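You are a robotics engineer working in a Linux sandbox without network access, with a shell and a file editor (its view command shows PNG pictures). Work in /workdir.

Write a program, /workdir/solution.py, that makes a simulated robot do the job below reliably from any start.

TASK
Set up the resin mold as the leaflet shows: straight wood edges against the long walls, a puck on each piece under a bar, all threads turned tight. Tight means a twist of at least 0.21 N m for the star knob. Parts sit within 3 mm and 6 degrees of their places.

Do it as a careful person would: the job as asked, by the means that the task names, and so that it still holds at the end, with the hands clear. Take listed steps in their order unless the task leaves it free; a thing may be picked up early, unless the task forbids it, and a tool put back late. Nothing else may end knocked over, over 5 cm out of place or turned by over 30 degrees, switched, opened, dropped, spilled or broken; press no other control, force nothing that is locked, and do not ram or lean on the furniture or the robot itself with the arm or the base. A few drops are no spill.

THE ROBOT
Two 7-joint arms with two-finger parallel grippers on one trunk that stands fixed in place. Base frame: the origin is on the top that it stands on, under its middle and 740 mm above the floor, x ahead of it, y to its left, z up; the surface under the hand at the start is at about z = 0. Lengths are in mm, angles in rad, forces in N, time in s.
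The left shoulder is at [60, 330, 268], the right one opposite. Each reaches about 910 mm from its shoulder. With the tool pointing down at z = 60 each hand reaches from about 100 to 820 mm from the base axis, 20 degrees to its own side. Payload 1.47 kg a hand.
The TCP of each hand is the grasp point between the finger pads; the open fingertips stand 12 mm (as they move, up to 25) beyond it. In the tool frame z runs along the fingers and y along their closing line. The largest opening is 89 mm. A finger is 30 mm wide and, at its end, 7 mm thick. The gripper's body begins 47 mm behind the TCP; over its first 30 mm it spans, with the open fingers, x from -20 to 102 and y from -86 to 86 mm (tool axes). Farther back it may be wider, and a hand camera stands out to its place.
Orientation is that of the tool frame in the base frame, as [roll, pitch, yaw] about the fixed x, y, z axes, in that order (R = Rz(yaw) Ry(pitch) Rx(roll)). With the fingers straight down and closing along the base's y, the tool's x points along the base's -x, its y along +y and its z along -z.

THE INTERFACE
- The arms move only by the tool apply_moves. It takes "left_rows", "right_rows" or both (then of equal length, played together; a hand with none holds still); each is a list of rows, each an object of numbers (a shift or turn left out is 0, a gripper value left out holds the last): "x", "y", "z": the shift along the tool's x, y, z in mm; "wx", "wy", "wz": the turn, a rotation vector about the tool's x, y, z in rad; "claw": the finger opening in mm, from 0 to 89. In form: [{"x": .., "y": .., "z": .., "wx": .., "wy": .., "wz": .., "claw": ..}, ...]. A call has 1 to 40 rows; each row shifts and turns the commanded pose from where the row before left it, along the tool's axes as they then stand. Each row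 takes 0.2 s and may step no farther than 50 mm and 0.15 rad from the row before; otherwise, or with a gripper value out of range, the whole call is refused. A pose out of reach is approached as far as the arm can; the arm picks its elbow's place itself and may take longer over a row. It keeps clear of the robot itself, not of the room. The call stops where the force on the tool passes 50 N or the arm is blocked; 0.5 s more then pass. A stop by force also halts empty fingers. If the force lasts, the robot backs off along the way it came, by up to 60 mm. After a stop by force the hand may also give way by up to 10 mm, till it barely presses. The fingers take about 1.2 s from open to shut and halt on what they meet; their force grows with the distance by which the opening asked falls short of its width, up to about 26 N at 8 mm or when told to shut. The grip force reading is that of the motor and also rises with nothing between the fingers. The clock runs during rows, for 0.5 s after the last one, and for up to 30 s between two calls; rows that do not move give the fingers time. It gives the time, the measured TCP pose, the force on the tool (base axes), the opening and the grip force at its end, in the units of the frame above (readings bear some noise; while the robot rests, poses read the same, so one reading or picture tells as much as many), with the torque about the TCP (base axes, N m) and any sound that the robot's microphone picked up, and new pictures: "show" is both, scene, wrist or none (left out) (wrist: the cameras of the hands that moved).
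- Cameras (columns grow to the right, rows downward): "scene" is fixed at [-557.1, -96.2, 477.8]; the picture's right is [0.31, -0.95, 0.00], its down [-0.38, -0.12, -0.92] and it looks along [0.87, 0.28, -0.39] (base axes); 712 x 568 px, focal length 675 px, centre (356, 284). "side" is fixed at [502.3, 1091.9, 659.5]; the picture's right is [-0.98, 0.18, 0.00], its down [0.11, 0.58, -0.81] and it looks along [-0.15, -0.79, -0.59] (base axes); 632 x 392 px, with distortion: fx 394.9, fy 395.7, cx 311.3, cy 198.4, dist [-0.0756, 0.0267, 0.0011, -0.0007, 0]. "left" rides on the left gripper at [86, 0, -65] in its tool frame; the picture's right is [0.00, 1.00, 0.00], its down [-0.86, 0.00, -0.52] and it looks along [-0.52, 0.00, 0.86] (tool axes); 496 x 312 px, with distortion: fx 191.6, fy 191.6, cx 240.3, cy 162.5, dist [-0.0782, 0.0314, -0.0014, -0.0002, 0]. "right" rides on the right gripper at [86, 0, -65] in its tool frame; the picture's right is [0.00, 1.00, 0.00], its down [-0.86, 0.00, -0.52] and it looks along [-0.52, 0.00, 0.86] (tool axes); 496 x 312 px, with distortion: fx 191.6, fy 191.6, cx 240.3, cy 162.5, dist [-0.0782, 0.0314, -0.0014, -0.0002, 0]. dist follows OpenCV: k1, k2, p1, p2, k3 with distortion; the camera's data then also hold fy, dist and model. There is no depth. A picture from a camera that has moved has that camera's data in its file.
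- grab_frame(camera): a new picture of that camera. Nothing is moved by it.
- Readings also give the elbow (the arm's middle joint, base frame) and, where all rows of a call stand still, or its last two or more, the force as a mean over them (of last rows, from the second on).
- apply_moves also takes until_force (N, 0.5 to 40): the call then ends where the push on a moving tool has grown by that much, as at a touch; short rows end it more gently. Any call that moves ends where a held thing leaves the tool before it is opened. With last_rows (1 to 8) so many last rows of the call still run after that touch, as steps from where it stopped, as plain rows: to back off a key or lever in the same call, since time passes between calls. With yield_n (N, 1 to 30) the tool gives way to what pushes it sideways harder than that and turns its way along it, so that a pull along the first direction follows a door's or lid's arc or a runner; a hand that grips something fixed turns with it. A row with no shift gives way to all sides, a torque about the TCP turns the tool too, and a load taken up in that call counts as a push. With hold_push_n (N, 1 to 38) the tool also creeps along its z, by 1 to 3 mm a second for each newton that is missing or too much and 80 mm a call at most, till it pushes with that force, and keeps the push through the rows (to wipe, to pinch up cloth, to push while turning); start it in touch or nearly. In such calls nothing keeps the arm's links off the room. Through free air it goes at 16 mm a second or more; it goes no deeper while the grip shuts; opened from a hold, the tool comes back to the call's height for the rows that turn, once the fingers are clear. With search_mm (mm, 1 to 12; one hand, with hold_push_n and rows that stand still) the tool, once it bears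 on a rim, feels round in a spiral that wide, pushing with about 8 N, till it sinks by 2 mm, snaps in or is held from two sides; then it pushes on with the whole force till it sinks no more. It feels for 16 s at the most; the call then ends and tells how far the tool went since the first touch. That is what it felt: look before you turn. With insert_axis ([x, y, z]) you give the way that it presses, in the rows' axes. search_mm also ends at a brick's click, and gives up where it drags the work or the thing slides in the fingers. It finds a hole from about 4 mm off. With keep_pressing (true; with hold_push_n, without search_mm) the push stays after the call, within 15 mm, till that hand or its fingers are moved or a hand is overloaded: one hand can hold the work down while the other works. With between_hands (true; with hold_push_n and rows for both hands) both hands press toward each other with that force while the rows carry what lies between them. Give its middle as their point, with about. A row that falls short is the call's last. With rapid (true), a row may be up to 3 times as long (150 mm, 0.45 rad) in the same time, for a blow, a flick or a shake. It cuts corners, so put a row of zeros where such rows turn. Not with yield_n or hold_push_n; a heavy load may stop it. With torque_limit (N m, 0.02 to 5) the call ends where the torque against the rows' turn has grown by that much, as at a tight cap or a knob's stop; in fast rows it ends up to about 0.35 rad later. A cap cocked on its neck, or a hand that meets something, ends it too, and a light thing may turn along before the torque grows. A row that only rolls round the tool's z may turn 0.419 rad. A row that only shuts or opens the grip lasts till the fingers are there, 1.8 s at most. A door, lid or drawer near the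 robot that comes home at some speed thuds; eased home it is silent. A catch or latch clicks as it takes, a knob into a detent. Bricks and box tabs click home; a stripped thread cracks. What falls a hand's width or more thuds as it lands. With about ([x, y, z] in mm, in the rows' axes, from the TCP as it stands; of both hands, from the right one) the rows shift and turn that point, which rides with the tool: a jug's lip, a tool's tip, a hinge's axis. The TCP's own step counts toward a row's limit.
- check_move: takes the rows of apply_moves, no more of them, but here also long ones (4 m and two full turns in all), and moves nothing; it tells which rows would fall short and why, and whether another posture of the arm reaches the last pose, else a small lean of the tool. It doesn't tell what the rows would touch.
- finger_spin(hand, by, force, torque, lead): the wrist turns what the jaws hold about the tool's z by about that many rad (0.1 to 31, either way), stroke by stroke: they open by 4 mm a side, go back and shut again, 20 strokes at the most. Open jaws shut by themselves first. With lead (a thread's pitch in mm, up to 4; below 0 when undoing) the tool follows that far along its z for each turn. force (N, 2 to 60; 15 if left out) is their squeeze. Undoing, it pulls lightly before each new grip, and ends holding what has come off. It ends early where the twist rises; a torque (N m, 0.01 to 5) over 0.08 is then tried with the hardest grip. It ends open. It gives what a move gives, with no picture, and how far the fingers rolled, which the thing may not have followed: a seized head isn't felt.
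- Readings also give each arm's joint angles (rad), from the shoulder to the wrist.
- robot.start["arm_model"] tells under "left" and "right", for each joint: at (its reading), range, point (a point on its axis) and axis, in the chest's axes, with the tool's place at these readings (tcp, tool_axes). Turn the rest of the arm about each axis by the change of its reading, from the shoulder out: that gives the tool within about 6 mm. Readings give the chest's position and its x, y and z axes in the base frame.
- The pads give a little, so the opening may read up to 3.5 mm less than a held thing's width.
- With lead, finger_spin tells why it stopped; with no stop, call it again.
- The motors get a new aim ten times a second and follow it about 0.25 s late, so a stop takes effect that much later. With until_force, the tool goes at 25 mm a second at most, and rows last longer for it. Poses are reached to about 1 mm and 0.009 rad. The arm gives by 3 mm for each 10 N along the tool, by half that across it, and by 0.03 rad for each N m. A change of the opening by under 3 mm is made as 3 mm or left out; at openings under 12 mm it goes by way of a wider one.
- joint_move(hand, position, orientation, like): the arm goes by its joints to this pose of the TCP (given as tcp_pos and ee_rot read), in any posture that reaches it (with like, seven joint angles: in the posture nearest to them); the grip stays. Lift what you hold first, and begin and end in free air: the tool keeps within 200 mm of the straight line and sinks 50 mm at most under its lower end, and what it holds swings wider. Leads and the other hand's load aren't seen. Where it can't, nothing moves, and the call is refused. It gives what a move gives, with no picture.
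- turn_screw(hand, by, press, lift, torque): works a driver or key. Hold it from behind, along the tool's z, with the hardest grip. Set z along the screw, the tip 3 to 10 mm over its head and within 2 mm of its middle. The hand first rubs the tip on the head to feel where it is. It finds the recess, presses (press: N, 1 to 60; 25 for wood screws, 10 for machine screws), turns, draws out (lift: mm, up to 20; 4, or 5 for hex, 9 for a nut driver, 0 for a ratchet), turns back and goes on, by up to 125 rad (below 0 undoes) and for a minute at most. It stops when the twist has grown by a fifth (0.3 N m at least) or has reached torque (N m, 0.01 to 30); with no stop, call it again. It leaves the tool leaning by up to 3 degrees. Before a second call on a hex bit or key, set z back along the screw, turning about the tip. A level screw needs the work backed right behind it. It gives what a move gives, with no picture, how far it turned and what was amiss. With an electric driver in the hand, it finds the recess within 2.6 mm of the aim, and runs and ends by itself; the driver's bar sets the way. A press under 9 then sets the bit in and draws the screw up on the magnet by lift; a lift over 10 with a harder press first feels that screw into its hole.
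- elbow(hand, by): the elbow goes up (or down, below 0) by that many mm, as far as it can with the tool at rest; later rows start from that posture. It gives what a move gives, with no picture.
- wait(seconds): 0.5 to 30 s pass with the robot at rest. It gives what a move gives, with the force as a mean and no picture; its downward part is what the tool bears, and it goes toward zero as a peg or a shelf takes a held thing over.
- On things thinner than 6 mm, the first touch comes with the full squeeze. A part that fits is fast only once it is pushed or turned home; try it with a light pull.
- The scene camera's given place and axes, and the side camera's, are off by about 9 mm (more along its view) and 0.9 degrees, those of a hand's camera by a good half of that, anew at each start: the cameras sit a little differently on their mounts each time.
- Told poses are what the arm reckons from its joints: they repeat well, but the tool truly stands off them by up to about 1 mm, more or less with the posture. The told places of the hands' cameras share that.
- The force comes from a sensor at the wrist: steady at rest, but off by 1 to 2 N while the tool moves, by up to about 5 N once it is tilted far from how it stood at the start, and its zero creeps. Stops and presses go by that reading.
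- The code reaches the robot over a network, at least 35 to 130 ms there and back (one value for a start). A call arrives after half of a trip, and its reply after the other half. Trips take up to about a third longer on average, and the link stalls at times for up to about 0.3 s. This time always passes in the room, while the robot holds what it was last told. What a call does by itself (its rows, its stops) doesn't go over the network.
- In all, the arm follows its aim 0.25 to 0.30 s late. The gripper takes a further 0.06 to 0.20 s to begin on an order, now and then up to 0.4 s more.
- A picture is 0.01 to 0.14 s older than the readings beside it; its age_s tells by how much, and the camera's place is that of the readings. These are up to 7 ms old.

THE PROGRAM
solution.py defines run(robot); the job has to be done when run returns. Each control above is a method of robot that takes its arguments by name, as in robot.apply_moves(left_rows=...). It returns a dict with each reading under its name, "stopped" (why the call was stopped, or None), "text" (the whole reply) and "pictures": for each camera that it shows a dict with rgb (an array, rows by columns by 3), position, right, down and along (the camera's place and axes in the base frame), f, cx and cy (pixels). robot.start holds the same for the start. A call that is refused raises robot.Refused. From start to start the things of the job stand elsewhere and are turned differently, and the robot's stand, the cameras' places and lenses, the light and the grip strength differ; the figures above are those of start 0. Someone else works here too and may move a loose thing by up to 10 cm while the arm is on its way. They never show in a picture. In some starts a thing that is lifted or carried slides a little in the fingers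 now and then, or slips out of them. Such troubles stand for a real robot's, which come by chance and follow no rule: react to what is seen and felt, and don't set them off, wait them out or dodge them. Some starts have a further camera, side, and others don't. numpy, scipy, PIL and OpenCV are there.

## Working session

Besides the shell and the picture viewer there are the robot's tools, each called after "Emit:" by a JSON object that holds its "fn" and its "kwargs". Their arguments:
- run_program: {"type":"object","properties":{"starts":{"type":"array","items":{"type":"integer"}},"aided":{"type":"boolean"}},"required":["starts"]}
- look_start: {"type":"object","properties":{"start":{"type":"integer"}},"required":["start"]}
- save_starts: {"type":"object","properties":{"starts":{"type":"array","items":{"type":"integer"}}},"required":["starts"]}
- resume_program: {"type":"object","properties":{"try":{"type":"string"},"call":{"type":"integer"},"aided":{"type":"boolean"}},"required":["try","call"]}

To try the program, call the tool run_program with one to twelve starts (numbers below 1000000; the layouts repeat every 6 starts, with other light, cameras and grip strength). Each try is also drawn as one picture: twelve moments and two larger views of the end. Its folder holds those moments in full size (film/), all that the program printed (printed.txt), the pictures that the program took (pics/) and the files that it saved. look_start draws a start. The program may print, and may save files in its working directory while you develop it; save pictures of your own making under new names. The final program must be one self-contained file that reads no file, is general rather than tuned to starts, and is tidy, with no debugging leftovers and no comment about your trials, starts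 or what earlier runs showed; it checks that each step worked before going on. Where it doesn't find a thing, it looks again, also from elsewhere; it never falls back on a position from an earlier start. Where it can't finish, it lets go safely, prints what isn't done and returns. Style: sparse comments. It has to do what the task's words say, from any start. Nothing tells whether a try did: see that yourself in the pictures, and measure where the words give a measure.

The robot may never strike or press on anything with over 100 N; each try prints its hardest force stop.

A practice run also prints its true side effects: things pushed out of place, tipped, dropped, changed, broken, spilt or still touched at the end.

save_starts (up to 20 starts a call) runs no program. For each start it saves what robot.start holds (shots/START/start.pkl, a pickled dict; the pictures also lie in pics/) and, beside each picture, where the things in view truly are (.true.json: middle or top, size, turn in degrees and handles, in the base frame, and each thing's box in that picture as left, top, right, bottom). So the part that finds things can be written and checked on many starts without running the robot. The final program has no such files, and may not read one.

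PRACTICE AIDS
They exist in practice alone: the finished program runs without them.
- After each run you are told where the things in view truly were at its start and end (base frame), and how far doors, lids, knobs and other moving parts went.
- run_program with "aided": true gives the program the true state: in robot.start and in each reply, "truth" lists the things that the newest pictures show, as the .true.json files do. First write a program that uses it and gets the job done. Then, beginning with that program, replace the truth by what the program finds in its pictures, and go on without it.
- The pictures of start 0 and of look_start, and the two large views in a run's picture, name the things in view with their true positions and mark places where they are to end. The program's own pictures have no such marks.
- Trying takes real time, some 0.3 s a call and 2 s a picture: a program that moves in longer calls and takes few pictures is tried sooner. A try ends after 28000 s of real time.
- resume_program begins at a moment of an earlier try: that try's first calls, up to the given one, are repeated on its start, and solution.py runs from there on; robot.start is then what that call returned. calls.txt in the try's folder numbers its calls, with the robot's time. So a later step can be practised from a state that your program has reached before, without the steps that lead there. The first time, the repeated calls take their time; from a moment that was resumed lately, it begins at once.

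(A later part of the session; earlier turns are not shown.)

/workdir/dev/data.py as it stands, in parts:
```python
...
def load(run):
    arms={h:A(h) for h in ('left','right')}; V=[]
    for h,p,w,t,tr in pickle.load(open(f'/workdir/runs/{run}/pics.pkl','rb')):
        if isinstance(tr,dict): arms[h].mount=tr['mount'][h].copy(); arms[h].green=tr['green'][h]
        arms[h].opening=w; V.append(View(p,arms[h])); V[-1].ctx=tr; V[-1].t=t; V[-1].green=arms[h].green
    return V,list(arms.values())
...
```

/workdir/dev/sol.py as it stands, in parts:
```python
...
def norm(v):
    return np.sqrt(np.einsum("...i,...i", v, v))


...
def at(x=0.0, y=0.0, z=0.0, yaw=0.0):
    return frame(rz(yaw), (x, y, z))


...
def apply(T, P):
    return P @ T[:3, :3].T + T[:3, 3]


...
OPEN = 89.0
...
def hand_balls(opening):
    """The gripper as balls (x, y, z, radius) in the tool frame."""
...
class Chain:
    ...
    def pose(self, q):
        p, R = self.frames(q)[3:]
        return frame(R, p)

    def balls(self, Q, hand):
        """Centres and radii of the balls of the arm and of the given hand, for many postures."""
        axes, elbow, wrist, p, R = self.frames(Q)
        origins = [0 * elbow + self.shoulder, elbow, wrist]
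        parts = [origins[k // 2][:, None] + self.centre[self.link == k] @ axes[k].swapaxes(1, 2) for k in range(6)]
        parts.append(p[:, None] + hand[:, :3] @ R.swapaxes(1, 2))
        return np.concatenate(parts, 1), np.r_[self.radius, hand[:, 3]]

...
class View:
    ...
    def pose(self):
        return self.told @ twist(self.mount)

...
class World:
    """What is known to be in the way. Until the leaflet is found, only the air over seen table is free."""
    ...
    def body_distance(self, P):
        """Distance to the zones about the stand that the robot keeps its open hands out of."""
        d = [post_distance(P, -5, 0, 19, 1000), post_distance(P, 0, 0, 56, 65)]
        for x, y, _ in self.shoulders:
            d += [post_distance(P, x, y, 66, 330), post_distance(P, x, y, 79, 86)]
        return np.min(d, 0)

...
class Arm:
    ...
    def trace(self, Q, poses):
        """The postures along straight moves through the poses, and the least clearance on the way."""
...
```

```bash
cd /workdir; cat dev/x_probe.py; cat dev/an_probe4.py; grep -n "gripped" -B3 runs/021_start59/log.txt | cut -c1-200; grep -n "until_force': 6} .*, 4[0-9]\.[0-9]\] F" runs/021_start59/trace.txt | cut -c1-250
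```

```text
def run(robot):
    import pickle
    rng=np.random.default_rng(0)
    arms=[Arm(robot,n) for n in ('left','right')]
    def jm(arm,q):
        T=arm.chain.pose(q)
        arm.read(robot.joint_move(hand=arm.name,position=T[:3,3].tolist(),like=q.tolist(),orientation=Rot.from_matrix(T[:3,:3]).as_euler('xyz').tolist()))
    def row(A,B): return dict(zip(AXES,between(A,B).tolist()))
    data=[]
    L,R=arms
    def posture(arm,turn,r,q7): return arm.chain.folded(r,325)+[turn,0,0,0,0,0,q7]
    jm(R,posture(R,-0.9,230,0))
    for name,turn,r,col,angles in (('own',0.1,330,(60,330),(-1.2,0.6)),('other',1.2,520,(60,-330),(0.1,1.2)),('pole',0.8,380,(0,0),(0.2,1.6))):
        for q7 in (-2,0,2):
            jm(L,posture(L,turn,r,q7))
            yaw0=yaw_of(L.pose)
            for k in range(55):
                a=rng.uniform(*angles); d=np.array([np.cos(a),np.sin(a),0])
                tilt=rng.choice([0,0,0.26,0.52,0.75]); w=rng.choice([36,47,89]); z=rng.choice([8,8,110]); yaw=yaw0+rng.uniform(-1,1)
                balls=hand_balls(w)
                def pose(s): return tool_pose(np.r_[col,z]+d*s,yaw,tilt)@at(z=-reach_of_tips(w))
                def gap(s): return (post_distance(apply(pose(s),balls[:,:3]),*col,47 if name!='pole' else 18,320 if name!='pole' else 999)-balls[:,3]).min()
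                s=330
                while gap(s)>70: s-=2
                rows=[dict(row(L.pose,raised(pose(s),150)),claw=float(w)),row(raised(pose(s),150),pose(s))]+[row(pose(s),pose(s-2.5))]*38
                try: rep=robot.check_move(left_rows=rows)
                except robot.Refused as e: rep=dict(text='REFUSED '+str(e))
                data.append(dict(name=name,q=L.q.copy(),other=R.q.copy(),T0=L.pose.copy(),T=pose(s),d=d,w=w,tilt=tilt,z=z,rep={k:v for k,v in rep.items() if k!='pictures'}))
    pickle.dump(data,open('probe.pkl','wb'))
    print(data[0]['rep'])
import pickle,re
from sol import *
np.set_printoptions(precision=2,suppress=True,linewidth=200)
D=pickle.load(open('/workdir/runs/022_start0/probe.pkl','rb'))
ch=Chain(pickle.load(open('/workdir/shots/0/start.pkl','rb')),'left')
b=hand_balls(OPEN)
def body(P):
    d=[post_distance(P,-5,0,18,1000),post_distance(P,0,0,55,65)]
    for x,y in((60,330),(60,-330)): d+=[post_distance(P,x,y,64,330),post_distance(P,x,y,78,86)]
    return np.min(d,0)
out=[]
for d in D:
    t=d['rep']['text']; m=re.search(r'\(row (\d+): ([^;]*); short by ([\d.]+)',t)
    if not m: continue
    k,why,short=int(m[1]),m[2],float(m[3])
    if k<=2 or 'body' not in why: continue
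    T=at(*(-d['d']*(2.5*(k-2)-short)))@d['T']
    q=d['q']; poses=[d['T0'],raised(d['T'],150),d['T'],T]
    for A,B in zip(poses,poses[1:]):
        v=between(A,B)
        for s in np.linspace(0,1,15)[1:]: q=ch.follow(q,A@twist(v*s))
    C,r=ch.balls(q[None],b); link=np.r_[ch.link,np.full(len(b),6)]
    hand=(body(C[0,link==6])-r[link==6]).min()
    if hand>7:
        G=norm(C[0][:,None]-C[0])-r[:,None]-r
        pairs={f'{i}-{j}':int(G[link==i][:,link==j].min()) for i in range(4) for j in range(max(4,i+3),7)}
        pairs.update({f'B-{j}':int((body(C[0,link==j])-r[link==j]).min()) for j in range(2,6)})
        print(d['name'],d['z'],d['tilt'],int(hand),q,ch.slack(q).round(2),sorted(pairs.items(),key=lambda p:p[1])[:3])
146-c291 p80 left at [-0.7 0.8 0.0|0 0 0] 20 [1 1 0]
147-c291 p80 @
148-c291 p80 puck left [205 -283] -> [372 94] slot 1.00 2.10 2.50 [1.37 0.64 -0.02 1.83 -0.16 0.43 0.45] [0.65 -0.08 0 2.77 0.13 0.19 -0.21]
149:c301 p82 trouble the puck was not gripped
--
162-c329 p90 left at [0.5 -1.0 0.0|0 0 0] 18 [1 1 0]
163-c329 p90 @
164-c329 p90 puck left [205 -282] -> [371 94] slot 1.00 2.20 2.90 [1.37 0.64 -0.02 1.84 -0.16 0.43 0.45] [0.77 -0.08 -0.12 2.77 0.09 0.19 -0.18]
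165:c339 p92 trouble the puck was not gripped
56:56 t=149.5 apply_moves left {'left_rows': 9, 'until_force': 6} real=1.4 p=[518.0, 484.8, 42.4] F=[0.1, 0.3, -0.3] T=[-0.04, 0.02, 0.01] w=31.7 g=0.1 q=[-0.15, 0.35, -0.18, 2.18, 0.1, 0.62, -2.46]
74:74 t=185.6 apply_moves left {'left_rows': 10, 'until_force': 6} real=1.5 p=[580.6, 411.9, 43.1] F=[0.0, 0.5, -0.1] T=[-0.06, -0.01, 0.01] w=32.5 g=0.1 q=[-0.02, 0.46, -0.14, 2.01, 0.1, 0.68, 0.52]
92:92 t=220.2 apply_moves left {'left_rows': 11, 'until_force': 6} real=1.7 p=[566.5, 301.3, 42.6] F=[0.0, 0.1, 0.1] T=[-0.01, -0.01, 0.01] w=23.7 g=0.0 q=[0.03, 0.41, 0.03, 2.09, -0.02, 0.65, 0.98]
121:121 t=269.8 apply_moves left {'left_rows': 10, 'until_force': 6} real=1.9 p=[578.1, 166.6, 42.8] F=[0.4, 0.6, -0.1] T=[-0.08, 0.06, 0.01] w=24.4 g=0.1 q=[0.32, 0.5, -0.01, 1.93, 0.01, 0.71, 0.88]
140:140 t=305.9 apply_moves left {'left_rows': 10, 'until_force': 6} real=1.6 p=[693.1, 309.7, 43.2] F=[0.2, 0.6, -0.3] T=[-0.09, 0.02, 0.0] w=23.9 g=0.0 q=[0.07, 0.77, -0.05, 1.48, 0.05, 0.9, 0.49]
171:171 t=367.3 apply_moves left {'left_rows': 17, 'until_force': 6} real=2.9 p=[380.8, 223.0, 40.2] F=[0.1, -0.1, 0.0] T=[0.03, 0.01, 0.01] w=88.9 g=0.2 q=[0.29, -0.03, 0.03, 2.72, 0.0, 0.45, 1.15]
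194:194 t=412.9 apply_moves left {'left_rows': 17, 'until_force': 6} real=2.5 p=[302.7, 139.2, 43.7] F=[-0.1, 0.7, -0.2] T=[-0.07, -0.03, -0.02] w=88.9 g=0.1 q=[0.58, -0.11, 0.19, 2.8, -0.51, 0.51, 2.04]
217:217 t=461.8 apply_moves left {'left_rows': 17, 'until_force': 6} real=3.2 p=[364.4, 85.6, 42.6] F=[-0.2, 0.3, 4.5] T=[0.19, 0.24, 0.02] w=88.9 g=0.2 q=[0.61, 0.11, 0.06, 2.53, -0.02, 0.51, 1.51]
233:233 t=492.3 apply_moves left {'left_rows': 23, 'until_force': 6} real=6.6 p=[85.3, -104.2, 40.4] F=[-0.4, -1.0, -0.7] T=[0.14, -0.07, 0.0] w=41.1 g=27.5 q=[0.18, 0.54, 1.15, 2.49, -0.91, 0.37, -0.02]
268:268 t=556.1 apply_moves left {'left_rows': 17, 'until_force': 6} real=3.4 p=[438.6, 165.9, 43.3] F=[0.1, 0.9, -0.6] T=[-0.08, -0.03, -0.03] w=88.9 g=0.1 q=[0.5, 0.15, -0.03, 2.49, -0.55, 0.49, 1.78]
300:300 t=616.3 apply_moves left {'left_rows': 10, 'until_force': 6} real=1.6 p=[202.4, -277.4, 44.1] F=[0.6, -1.0, -0.5] T=[0.13, 0.06, 0.0] w=35.9 g=0.0 q=[1.34, 0.61, 0.01, 1.83, -0.18, 0.46, 0.46]
338:338 t=692.5 apply_moves left {'left_rows': 9, 'until_force': 6} real=1.5 p=[202.9, -277.0, 44.0] F=[0.5, -0.5, -0.1] T=[0.08, 0.05, -0.01] w=36.9 g=0.1 q=[1.35, 0.61, 0.0, 1.83, -0.18, 0.45, 0.45]
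```

```bash
cd /workdir/dev; grep -E "^(29[5-9]|300) " ../runs/021_start59/trace.txt | cut -c1-260; cat > t_body.py <<'EOF'
from data import *
import re
d=pickle.load(open('/workdir/shots/0/start.pkl','rb')); ch={h:Chain(d,h) for h in('left','right')}
W=World([c.shoulder for c in ch.values()])
def ev(run,n):
    l=[l for l in open(f'/workdir/runs/{run}/trace.txt') if l.startswith(f'{n} ')][0]
    h=l.split()[3]; q=np.array(eval(re.search(r' q=(\[.*?\])',l)[1])); w=float(re.search(r' w=([\d.]+)',l)[1]); p=eval(re.search(r' p=(\[.*?\])',l)[1])
    T=ch[h].pose(q); T[:3,3]=p
    for ww in (w,89):
        B=hand_balls(ww); P=apply(T,B[:,:3]); g=W.body_distance(P)-B[:,3]; i=g.argmin(); print(run,n,ww,g[i].round(1),B[i].round(),P[i].round(),end=' || ')
    C,r=ch[h].balls(q[None],B[:1]); g=W.body_distance(C[0])-r; k=np.r_[ch[h].link,6]; print([int(g[k==j].min()) for j in range(2,6)])
ev('021_start59',300);ev('021_start59',338);ev('021_start59',299);ev('023_start60',200);ev('023_start60',216)
for l in open('/workdir/runs/021_start54/trace.txt'):
    if "until_force': 6}" in l and 'g=0' in l and int(l.split()[0])>140: print(l[:250]); ev('021_start54',int(l.split()[0]))
EOF
python t_body.py
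```

```text
295 t=609.3 apply_moves left {'left_rows': 2} real=1.4 p=[202.5, -277.3, 136.2] F=[0.4, -0.6, -0.4] T=[0.09, 0.02, 0.01] w=88.4 g=0.1 q=[1.31, 0.45, 0.06, 1.8, -0.17, 0.65, 0.43]
296 t=610.1 apply_moves left {'left_rows': 1, 'show': 'wrist'} real=1.0 p=[202.5, -277.3, 136.2] F=[0.3, -0.5, -0.3] T=[0.08, 0.0, 0.01] w=88.4 g=0.1 q=[1.31, 0.45, 0.06, 1.8, -0.17, 0.65, 0.43]
297 t=611.9 apply_moves left {'left_rows': 2} real=1.1 p=[202.5, -277.4, 136.2] F=[0.5, -0.7, -0.3] T=[0.1, 0.03, 0.0] w=35.9 g=0.0 q=[1.31, 0.45, 0.06, 1.8, -0.17, 0.65, 0.43]
298 t=613.3 apply_moves left {'left_rows': 4} real=0.9 p=[201.2, -276.8, 67.6] F=[0.7, -0.8, 0.2] T=[0.12, 0.08, 0.0] w=35.9 g=0.1 q=[1.35, 0.56, 0.01, 1.84, -0.18, 0.5, 0.45]
299 t=614.1 apply_moves left {'left_rows': 1, 'show': 'wrist'} real=0.8 p=[201.2, -276.5, 67.6] F=[0.7, -0.9, 0.0] T=[0.13, 0.08, 0.0] w=35.9 g=0.0 q=[1.35, 0.56, 0.01, 1.84, -0.18, 0.5, 0.45]
300 t=616.3 apply_moves left {'left_rows': 10, 'until_force': 6} real=1.6 p=[202.4, -277.4, 44.1] F=[0.6, -1.0, -0.5] T=[0.13, 0.06, 0.0] w=35.9 g=0.0 q=[1.34, 0.61, 0.01, 1.83, -0.18, 0.46, 0.46]
021_start59 300 35.9 7.7 [ -6.  52. -44.  12.] [ 149. -289.   85.] || 021_start59 300 89 -1.1 [ -6.  73. -68.  12.] [ 128. -294.  109.] || [87, 78, 128, 44]
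021_start59 338 36.9 7.8 [ -6.  52. -44.  12.] [ 149. -288.   85.] || 021_start59 338 89 -1.6 [ -6.  73. -56.  12.] [ 129. -295.   96.] || [86, 77, 127, 43]
021_start59 299 35.9 17.2 [ -6.  52. -44.  12.] [ 148. -287.  108.] || 021_start59 299 89 -1.9 [ -6.  73. -68.  12.] [ 126. -292.  131.] || [93, 73, 121, 40]
023_start60 200 0.0 0.0 [-12.   4.  21.   4.] [ 96. 271.  97.] || 023_start60 200 89 12.5 [-46.   9. -91.  17.] [104. 245. 211.] || [127, 75, 93, 56]
023_start60 216 0.0 1.1 [-12.   4.  21.   4.] [ 97. 270.  99.] || 023_start60 216 89 14.1 [-46.   9. -91.  17.] [105. 244. 213.] || [128, 66, 84, 55]
144 t=320.3 apply_moves left {'left_rows': 9, 'until_force': 6} real=1.6 p=[769.7, 390.4, 45.5] F=[-0.1, 0.3, 0.0] T=[-0.06, -0.02, -0.02] w=24.0 g=0.0 q=[0.04, 1.04, -0.1, 1.02, -0.19, 1.02, 1.4]

021_start54 144 24.0 566.9 [  0. -45. -88.  18.] [720. 380. 130.] || 021_start54 144 89 545.1 [ -6. -73. -68.  12.] [693. 387. 109.] || [125, 177, 394, 507]
190 t=417.6 apply_moves right {'right_rows': 10, 'until_force': 6} real=1.6 p=[44.6, 178.3, 35.0] F=[0.9, -0.3, -0.9] T=[0.03, 0.14, 0.01] w=52.8 g=0.1 q=[1.15, 0.48, 0.47, 2.08, -0.34, 0.67, -2.3]

021_start54 190 52.8 23.4 [ -46.    9. -109.   17.] [ 62. 224. 143.] || 021_start54 190 89 23.4 [ -46.    9. -109.   17.] [ 62. 224. 143.] || [121, 34, 57, 44]
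204 t=448.2 apply_moves right {'right_rows': 17, 'until_force': 6} real=3.0 p=[314.8, 176.1, 40.8] F=[0.8, -0.4, -0.7] T=[0.05, 0.11, 0.02] w=88.4 g=0.1 q=[0.32, 0.85, 0.95, 1.78, -0.84, 0.97, -2.42]

021_start54 204 88.4 133.9 [  6.  73. -56.  12.] [254. 216.  96.] || 021_start54 204 89 133.7 [  6.  73. -56.  12.] [253. 217.  96.] || [118, 173, 272, 185]
```

```bash
cd /workdir/dev; cat > an_probe5.py <<'EOF'
import pickle,re
from sol import *
np.set_printoptions(precision=1,suppress=True,linewidth=200)
D=pickle.load(open('/workdir/runs/022_start0/probe.pkl','rb'))
b=hand_balls(OPEN)
col={'own':(60,330),'other':(60,-330)}
S=[]
for d in D:
    t=d['rep']['text']; m=re.search(r'\(row (\d+): ([^;]*); short by ([\d.]+)',t)
    if not m or d['name']=='pole': continue
    k,why,short=int(m[1]),m[2],float(m[3])
    if k<=2: continue
    T=at(*(-d['d']*(2.5*(k-2)-short)))@d['T']; P=apply(T,b[:,:3])
    rad=norm(P[:,:2]-col[d['name']])-b[:,3]
    S.append((d,why,P,rad))
for r0,r1,z1,r2 in [(79,79,86,66),(79,64,150,64),(80,62,155,62),(82,64,130,64),(80,66,110,66)]:
    out=[]
    for d,why,P,rad in S:
        R=np.where(P[:,2]<z1,r0+(r1-r0)*P[:,2]/z1,r2); g=rad-R; i=g.argmin(); out.append((g[i],P[i,2],i))
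    out=np.array(out); ok=out[:,0]<15
    print((r0,r1,z1,r2),ok.sum(),len(out),np.percentile(out[ok,0],[0,10,50,90,100]))
for d,why,P,rad in sorted(S,key=lambda s:(s[0]['name'],s[2][(s[3]+s[2][:,2].clip(0,150)/10).argmin(),2])):
    i=(rad+P[:,2].clip(0,150)/10).argmin()
    if rad[i]<95: print(d['name'][:3],why[-9:],int(P[i,2]),round(rad[i],1),b[i].round().astype(int),int(np.degrees(np.arctan2(*(P[i,:2]-col[d['name']])[::-1]))),end=' | ')
EOF
python an_probe5.py
```

```text
(79, 79, 86, 66) 214 264 [-17.1  -8.1  -1.3   7.7  14.9]
(79, 64, 150, 64) 208 264 [-11.8  -6.8   1.2   9.6  15. ]
(80, 62, 155, 62) 205 264 [-10.9  -6.    1.9   9.6  14.9]
(82, 64, 130, 64) 208 264 [-11.7  -6.    1.1   9.8  14.9]
(80, 66, 110, 66) 208 264 [-13.   -7.8   0.5  10.   14.9]
oth ot's body 13 76.4 [ 12 -48   9   4] 39 | oth ot's body 24 83.1 [ 12 -48   9   4] 15 | oth ot's body 25 78.7 [12 48  9  4] 37 | oth ot's body 25 81.0 [12 48  9  4] 25 | oth ot's body 26 76.0 [ 12 -48   9   4] 28 | oth ot's body 26 79.3 [ 12 -48   9   4] 14 | oth ot's body 26 78.3 [12 48  9  4] 34 | oth ot's body 26 73.1 [12 48  9  4] 50 | oth ot's body 27 77.8 [ 12 -48   9   4] 33 | oth ot's body 27 77.2 [ 12 -48   9   4] 25 | oth ot's body 53 81.6 [ -6 -73 -56  12] 35 | oth ot's body 53 82.2 [ -6  73 -56  12] 36 | oth ot's body 61 69.9 [  6  73 -56  12] 69 | oth other arm 62 77.1 [ -6  73 -68  12] 65 | oth ot's body 69 80.8 [  6 -73 -56  12] 38 | oth ot's body 69 81.6 [  6 -73 -56  12] 33 | oth ot's body 71 76.1 [ -6 -73 -68  12] 55 | oth ot's body 72 82.3 [ -6  73 -56  12] 34 | oth ot's body 73 77.1 [ -6  73 -56  12] 55 | oth other arm 75 73.0 [  6  73 -56  12] 69 | oth ot's body 75 80.7 [  6  73 -56  12] 34 | oth ot's body 75 81.6 [  6  73 -56  12] 20 | oth ot's body 76 61.9 [ -6 -73 -56  12] 88 | oth ot's body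 76 76.4 [ -6  73 -56  12] -2 | oth ot's body 76 79.3 [ -6  73 -56  12] 49 | oth ot's body 76 81.8 [ -6  73 -56  12] 27 | oth ot's body 76 83.3 [ -6 -73 -56  12] 20 | oth ot's body 76 76.3 [ -6  73 -56  12] 44 | oth ot's body 76 65.6 [ -6 -73 -56  12] 72 | oth ot's body 79 77.0 [  6  73 -56  12] 43 | oth ot's body 80 74.9 [  6  73 -56  12] 55 | oth ot's body 82 76.3 [ -6 -73 -56  12] 48 | oth ot's body 82 83.0 [ -6  73 -56  12] 11 | oth other arm 83 82.9 [ -6  73 -68  12] 8 | oth other arm 83 78.1 [ -6 -73 -68  12] 47 | oth ot's body 85 78.6 [  6 -73 -56  12] 4 | oth ot's body 86 75.4 [  6 -73 -56  12] 3 | oth ot's body 86 75.3 [ -6 -73 -56  12] 46 | oth ot's body 86 77.7 [  6 -73 -56  12] 36 | oth ot's body 86 65.7 [  6  73 -56  12] 72 | oth ot's body 86 77.4 [ -6  73 -56  12] -13 | oth ot's body 86 64.5 [ -6 -73 -56  12] 77 | oth ot's body 86 77.8 [  6  73 -56  12] 26 | oth ot's body 87 77.4 [  6 -73 -56  12] 32 | oth ot's body 87 73.1 [  6  73 -56  12] 46 | oth ot's body 87 80.3 [  6  73 -56  12] 4 | oth ot's body 87 78.4 [ -6  73 -56  12] 18 | oth ot's body 87 63.2 [  6  73 -56  12] 70 | oth ot's body 87 75.9 [  6  73 -56  12] 38 | oth ot's body 87 75.8 [ -6  73 -56  12] 6 | oth ot's body 94 80.0 [ -6  73 -68  12] 22 | oth ot's body 94 77.8 [ -6  73 -68  12] 5 | oth ot's body 95 68.4 [ -6 -73 -68  12] 65 | oth ot's body 101 62.2 [ 91   0 -81  25] 92 | oth other arm 111 67.7 [-46   9 -91  17] 75 | oth ot's body 111 63.6 [-46   9 -91  17] 29 | oth ot's body 111 63.5 [ 91   0 -81  25] 23 | oth ot's body 111 59.0 [ 91   0 -81  25] 79 | oth ot's body 111 62.8 [ 91   0 -81  25] 39 | oth ot's body 113 58.3 [ 91   0 -81  25] 73 | oth ot's body 113 61.0 [ 91   0 -81  25] 34 | oth other arm 113 85.1 [ -46   -9 -109   17] -5 | oth other arm 113 85.4 [ -46    9 -109   17] 38 | oth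 ot's body 115 66.2 [12 48  9  4] 52 | oth ot's body 118 65.1 [12 48  9  4] 59 | oth ot's body 121 59.4 [ 91   0 -81  25] 32 | oth ot's body 121 62.0 [ 91   0 -81  25] 42 | oth ot's body 121 61.7 [-46  -9 -91  17] 25 | oth other arm 121 62.5 [-46  -9 -91  17] 47 | oth ot's body 121 61.6 [-46  -9 -91  17] 36 | oth ot's body 123 64.1 [-46   9 -91  17] 24 | oth ot's body 123 66.3 [-46   9 -91  17] 11 | oth other arm 123 81.8 [ -46   -9 -109   17] 19 | oth other arm 124 77.8 [ -46   -9 -109   17] 29 | oth ot's body 127 70.9 [12 48  9  4] 25 | oth ot's body 128 66.9 [12 48  9  4] 55 | oth other arm 129 63.3 [12 48  9  4] 80 | oth ot's body 129 66.3 [12 48  9  4] 54 | oth ot's body 131 59.5 [ 91   0 -81  25] 27 | oth ot's body 132 58.1 [ 91   0 -81  25] 42 | oth ot's body 133 61.2 [ 91   0 -81  25] 36 | oth ot's body 133 54.1 [ 91   0 -81  25] 72 | oth ot's body 133 62.0 [ 91   0 -81  25] 16 | oth ot's body 138 57.3 [ 91   0 -81  25] 35 | oth ot's body 138 56.0 [ 91   0 -81  25] 66 | oth ot's body 143 59.7 [ 91   0 -81  25] 35 | oth ot's body 144 55.6 [ 91   0 -81  25] 34 | oth ot's body 144 54.2 [ 91   0 -81  25] 51 | oth ot's body 144 58.8 [ 91   0 -81  25] 20 | oth ot's body 144 58.0 [ 91   0 -81  25] 50 | oth ot's body 146 61.6 [ 91   0 -81  25] 29 | oth ot's body 164 70.2 [ -6  73 -68  12] 24 | oth other arm 171 64.1 [  6  73 -56  12] 50 | oth other arm 172 65.1 [  6 -73 -56  12] 36 | oth ot's body 177 63.0 [  6 -73 -56  12] 5 | oth other arm 178 66.1 [  6 -73 -56  12] 23 | oth other arm 178 69.9 [ -6  73 -56  12] 36 | oth other arm 178 58.3 [ -6 -73 -56  12] 45 | oth other arm 178 70.8 [ -6 -73 -56  12] 12 | oth other arm 188 66.7 [ -6 -73 -56  12] 58 | oth other arm 188 64.6 [  6  73 -56  12] 50 | oth other arm 188 67.9 [  6  73 -56  12] 51 | oth other arm 189 67.1 [  6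 -73 -56  12] 47 | oth other arm 189 66.1 [  6  73 -56  12] 42 | oth other arm 203 53.6 [ 91   0 -81  25] 82 | oth other arm 203 60.2 [ 91   0 -81  25] 31 | oth other arm 213 68.7 [-46  -9 -91  17] 55 | oth other arm 213 64.0 [-46  -9 -91  17] 51 | oth other arm 213 61.2 [-46   9 -91  17] 34 | oth other arm 213 79.9 [ 91   0 -81  25] 83 | oth other arm 213 64.8 [ 91   0 -81  25] 73 | oth other arm 213 53.5 [ 91   0 -81  25] 51 | oth other arm 213 57.9 [ 91   0 -81  25] 43 | oth other arm 215 56.9 [ 91   0 -81  25] 45 | oth other arm 215 69.6 [ 91   0 -81  25] 75 | oth other arm 215 58.0 [ 91   0 -81  25] 41 | oth other arm 215 90.0 [ -46    9 -109   17] 42 | oth other arm 215 73.6 [ -46   -9 -109   17] 1 | oth other arm 222 76.9 [   0  -12 -130   35] 35 | oth other arm 223 69.0 [ 91   0 -81  25] 58 | oth other arm 223 61.9 [-46   9 -91  17] 43 | oth other arm 223 59.3 [-46  -9 -91  17] 26 | oth other arm 223 61.3 [-46  -9 -91  17] 39 | oth other arm 225 87.9 [-46   9 -91  17] 74 | oth other arm 226 73.7 [ -46    9 -109   17] 27 | oth other arm 234 78.8 [ 91   0 -81  25] 64 | oth other arm 248 53.5 [ 91   0 -81  25] 19 | oth other arm 248 75.9 [ 91   0 -81  25] 58 | own ot's body 16 68.2 [12 48  9  4] 49 | own ot's body 16 81.4 [ 12 -48   9   4] 20 | own ot's body 18 77.9 [12 48  9  4] -25 | own ot's body 18 73.5 [12 48  9  4] -25 | own ot's body 18 75.0 [12 48  9  4] -51 | own ot's body 25 82.7 [ 12 -48   9   4] -3 | own ot's body 26 77.0 [12 48  9  4] -11 | own ot's body 26 75.4 [12 48  9  4] 53 | own ot's body 26 78.9 [12 48  9  4] 35 | own ot's body 26 83.7 [ 12 -48   9   4] -11 | own ot's body 27 78.0 [12 48  9  4] 25 | own ot's body 27 66.5 [ 12 -48   9   4] -80 | own ot's body 61 87.1 [ -6 -73 -56  12] 5 | own ot's body 61 89.5 [ -6 -73 -56  12] 1 | own ot's body 61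 80.0 [  6 -73 -56  12] -20 | own ot's body 61 74.7 [  6 -73 -56  12] -50 | own ot's body 62 84.8 [ -6  73 -56  12] -11 | own ot's body 69 74.3 [  6  73 -56  12] 71 | own ot's body 69 84.2 [  6 -73 -56  12] 2 | own ot's body 70 75.1 [  6  73 -56  12] 72 | own ot's body 70 70.9 [  6 -73 -56  12] -65 | own ot's body 70 75.1 [  6 -73 -56  12] -44 | own ot's body 70 78.6 [  6 -73 -56  12] -23 | own ot's body 73 86.6 [ -6 -73 -56  12] -9 | own shoulder) 74 84.6 [ -6  73 -68  12] 1 | own ot's body 75 81.1 [  6  73 -56  12] 27 | own ot's body 75 92.5 [  6 -73 -56  12] -33 | own ot's body 76 94.4 [  6  73 -56  12] -60 | own ot's body 76 93.7 [ -6  73 -56  12] -14 | own ot's body 76 91.7 [ -6  73 -56  12] 15 | own ot's body 76 93.9 [  6  73 -56  12] -47 | own ot's body 76 94.4 [  6 -73 -56  12] 9 | own ot's body 79 77.2 [  6  73 -56  12] 29 | own ot's body 79 67.3 [  6 -73 -56  12] -80 | own ot's body 80 79.5 [  6 -73 -56  12] -14 | own ot's body 85 76.4 [  6 -73 -56  12] -47 | own ot's body 86 90.2 [ -6  73 -56  12] 22 | own shoulder) 86 89.4 [  6 -73 -56  12] -26 | own ot's body 86 80.8 [  6  73 -56  12] -8 | own shoulder) 87 92.6 [  6 -73 -56  12] -32 | own ot's body 101 67.5 [ 91   0 -81  25] 17 | own ot's body 101 94.4 [ 91   0 -81  25] -47 | own ot's body 111 84.4 [ 91   0 -81  25] -37 | own ot's body 111 93.2 [ 91   0 -81  25] -40 | own ot's body 111 92.6 [ 91   0 -81  25] -56 | own ot's body 113 68.9 [ 91   0 -81  25] 10 | own ot's body 113 94.2 [ 91   0 -81  25] -50 | own ot's body 118 73.8 [ 12 -48   9   4] -20 | own shoulder) 121 55.0 [ 91   0 -81  25] -42 | own ot's body 128 67.1 [12 48  9  4] -57 | own ot's body 128 74.4 [12 48  9  4] 28 | own ot's body 128 75.0 [12 48  9  4] 0 | own ot's body 132 64.4 [ 91   0 -81  25] -8 | own ot's body 132 66.2 [ 91   0 -81  25] -17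 | own ot's body 133 66.0 [ 91   0 -81  25] 0 | own ot's body 143 62.4 [ 91   0 -81  25] -19 | own ot's body 143 66.6 [ 91   0 -81  25] 2 | own ot's body 143 58.6 [ 91   0 -81  25] -42 | own ot's body 144 63.2 [ 91   0 -81  25] 32 | own ot's body 144 63.8 [ 91   0 -81  25] -19 | own ot's body 146 61.5 [ 91   0 -81  25] 6 | own ot's body 171 67.1 [  6  73 -56  12] -11 | own ot's body 172 68.4 [ -6 -73 -68  12] 6 | own ot's body 172 66.7 [  6 -73 -56  12] -45 | own ot's body 176 70.2 [ -6 -73 -68  12] -18 | own shoulder) 178 68.5 [ -6  73 -56  12] -62 | own ot's body 178 67.6 [ -6 -73 -56  12] -6 | own ot's body 181 60.3 [  6 -73 -56  12] -83 | own ot's body 185 68.0 [ -6 -73 -68  12] -70 | own ot's body 185 70.2 [ -6  73 -68  12] -47 | own ot's body 185 62.6 [ -6 -73 -68  12] -68 | own ot's body 185 70.4 [ -6  73 -68  12] 31 | own ot's body 188 60.9 [  6  73 -56  12] 43 | own ot's body 188 62.5 [ -6 -73 -56  12] -9 | own ot's body 188 62.7 [ -6  73 -56  12] 1 | own ot's body 188 68.8 [  6 -73 -56  12] 21 | own ot's body 188 63.1 [ -6 -73 -56  12] 1 | own ot's body 189 69.7 [ -6 -73 -56  12] -68 | own ot's body 196 63.4 [ -6  73 -68  12] -7 | own ot's body 196 62.8 [ -6 -73 -68  12] -53 | own shoulder) 197 78.9 [ -6  73 -68  12] -28 | own shoulder) 197 70.1 [ -6  73 -68  12] -4 | own ot's body 197 58.0 [ -6 -73 -68  12] 28 | own ot's body 203 59.6 [ 91   0 -81  25] -55 | own ot's body 213 64.2 [-46  -9 -91  17] 7 | own ot's body 213 62.2 [ 91   0 -81  25] 78 | own ot's body 213 61.2 [ 91   0 -81  25] -17 | own ot's body 215 59.7 [ 91   0 -81  25] 3 | own ot's body 223 65.9 [ 91   0 -81  25] -36 | own ot's body 223 65.5 [-46  -9 -91  17] -13 | own ot's body 223 65.1 [-46   9 -91  17] 13 | own ot's body 233 58.9 [ 91   0 -81  25] 31 | own ot's body 233 53.5 [ 91   0 -81  25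] -42 | own ot's body 234 53.0 [ 91   0 -81  25] 0 | own ot's body 240 71.3 [ 91   0 -81  25] -23 | own ot's body 245 61.5 [ 91   0 -81  25] 20 | own ot's body 245 54.7 [ 91   0 -81  25] -21 | own ot's body 246 61.4 [ 91   0 -81  25] -4 | own ot's body 248 59.4 [ 91   0 -81  25] 9 | own ot's body 248 70.7 [ 91   0 -81  25] -7 | own ot's body 248 70.7 [ 91   0 -81  25] -25 | 
```

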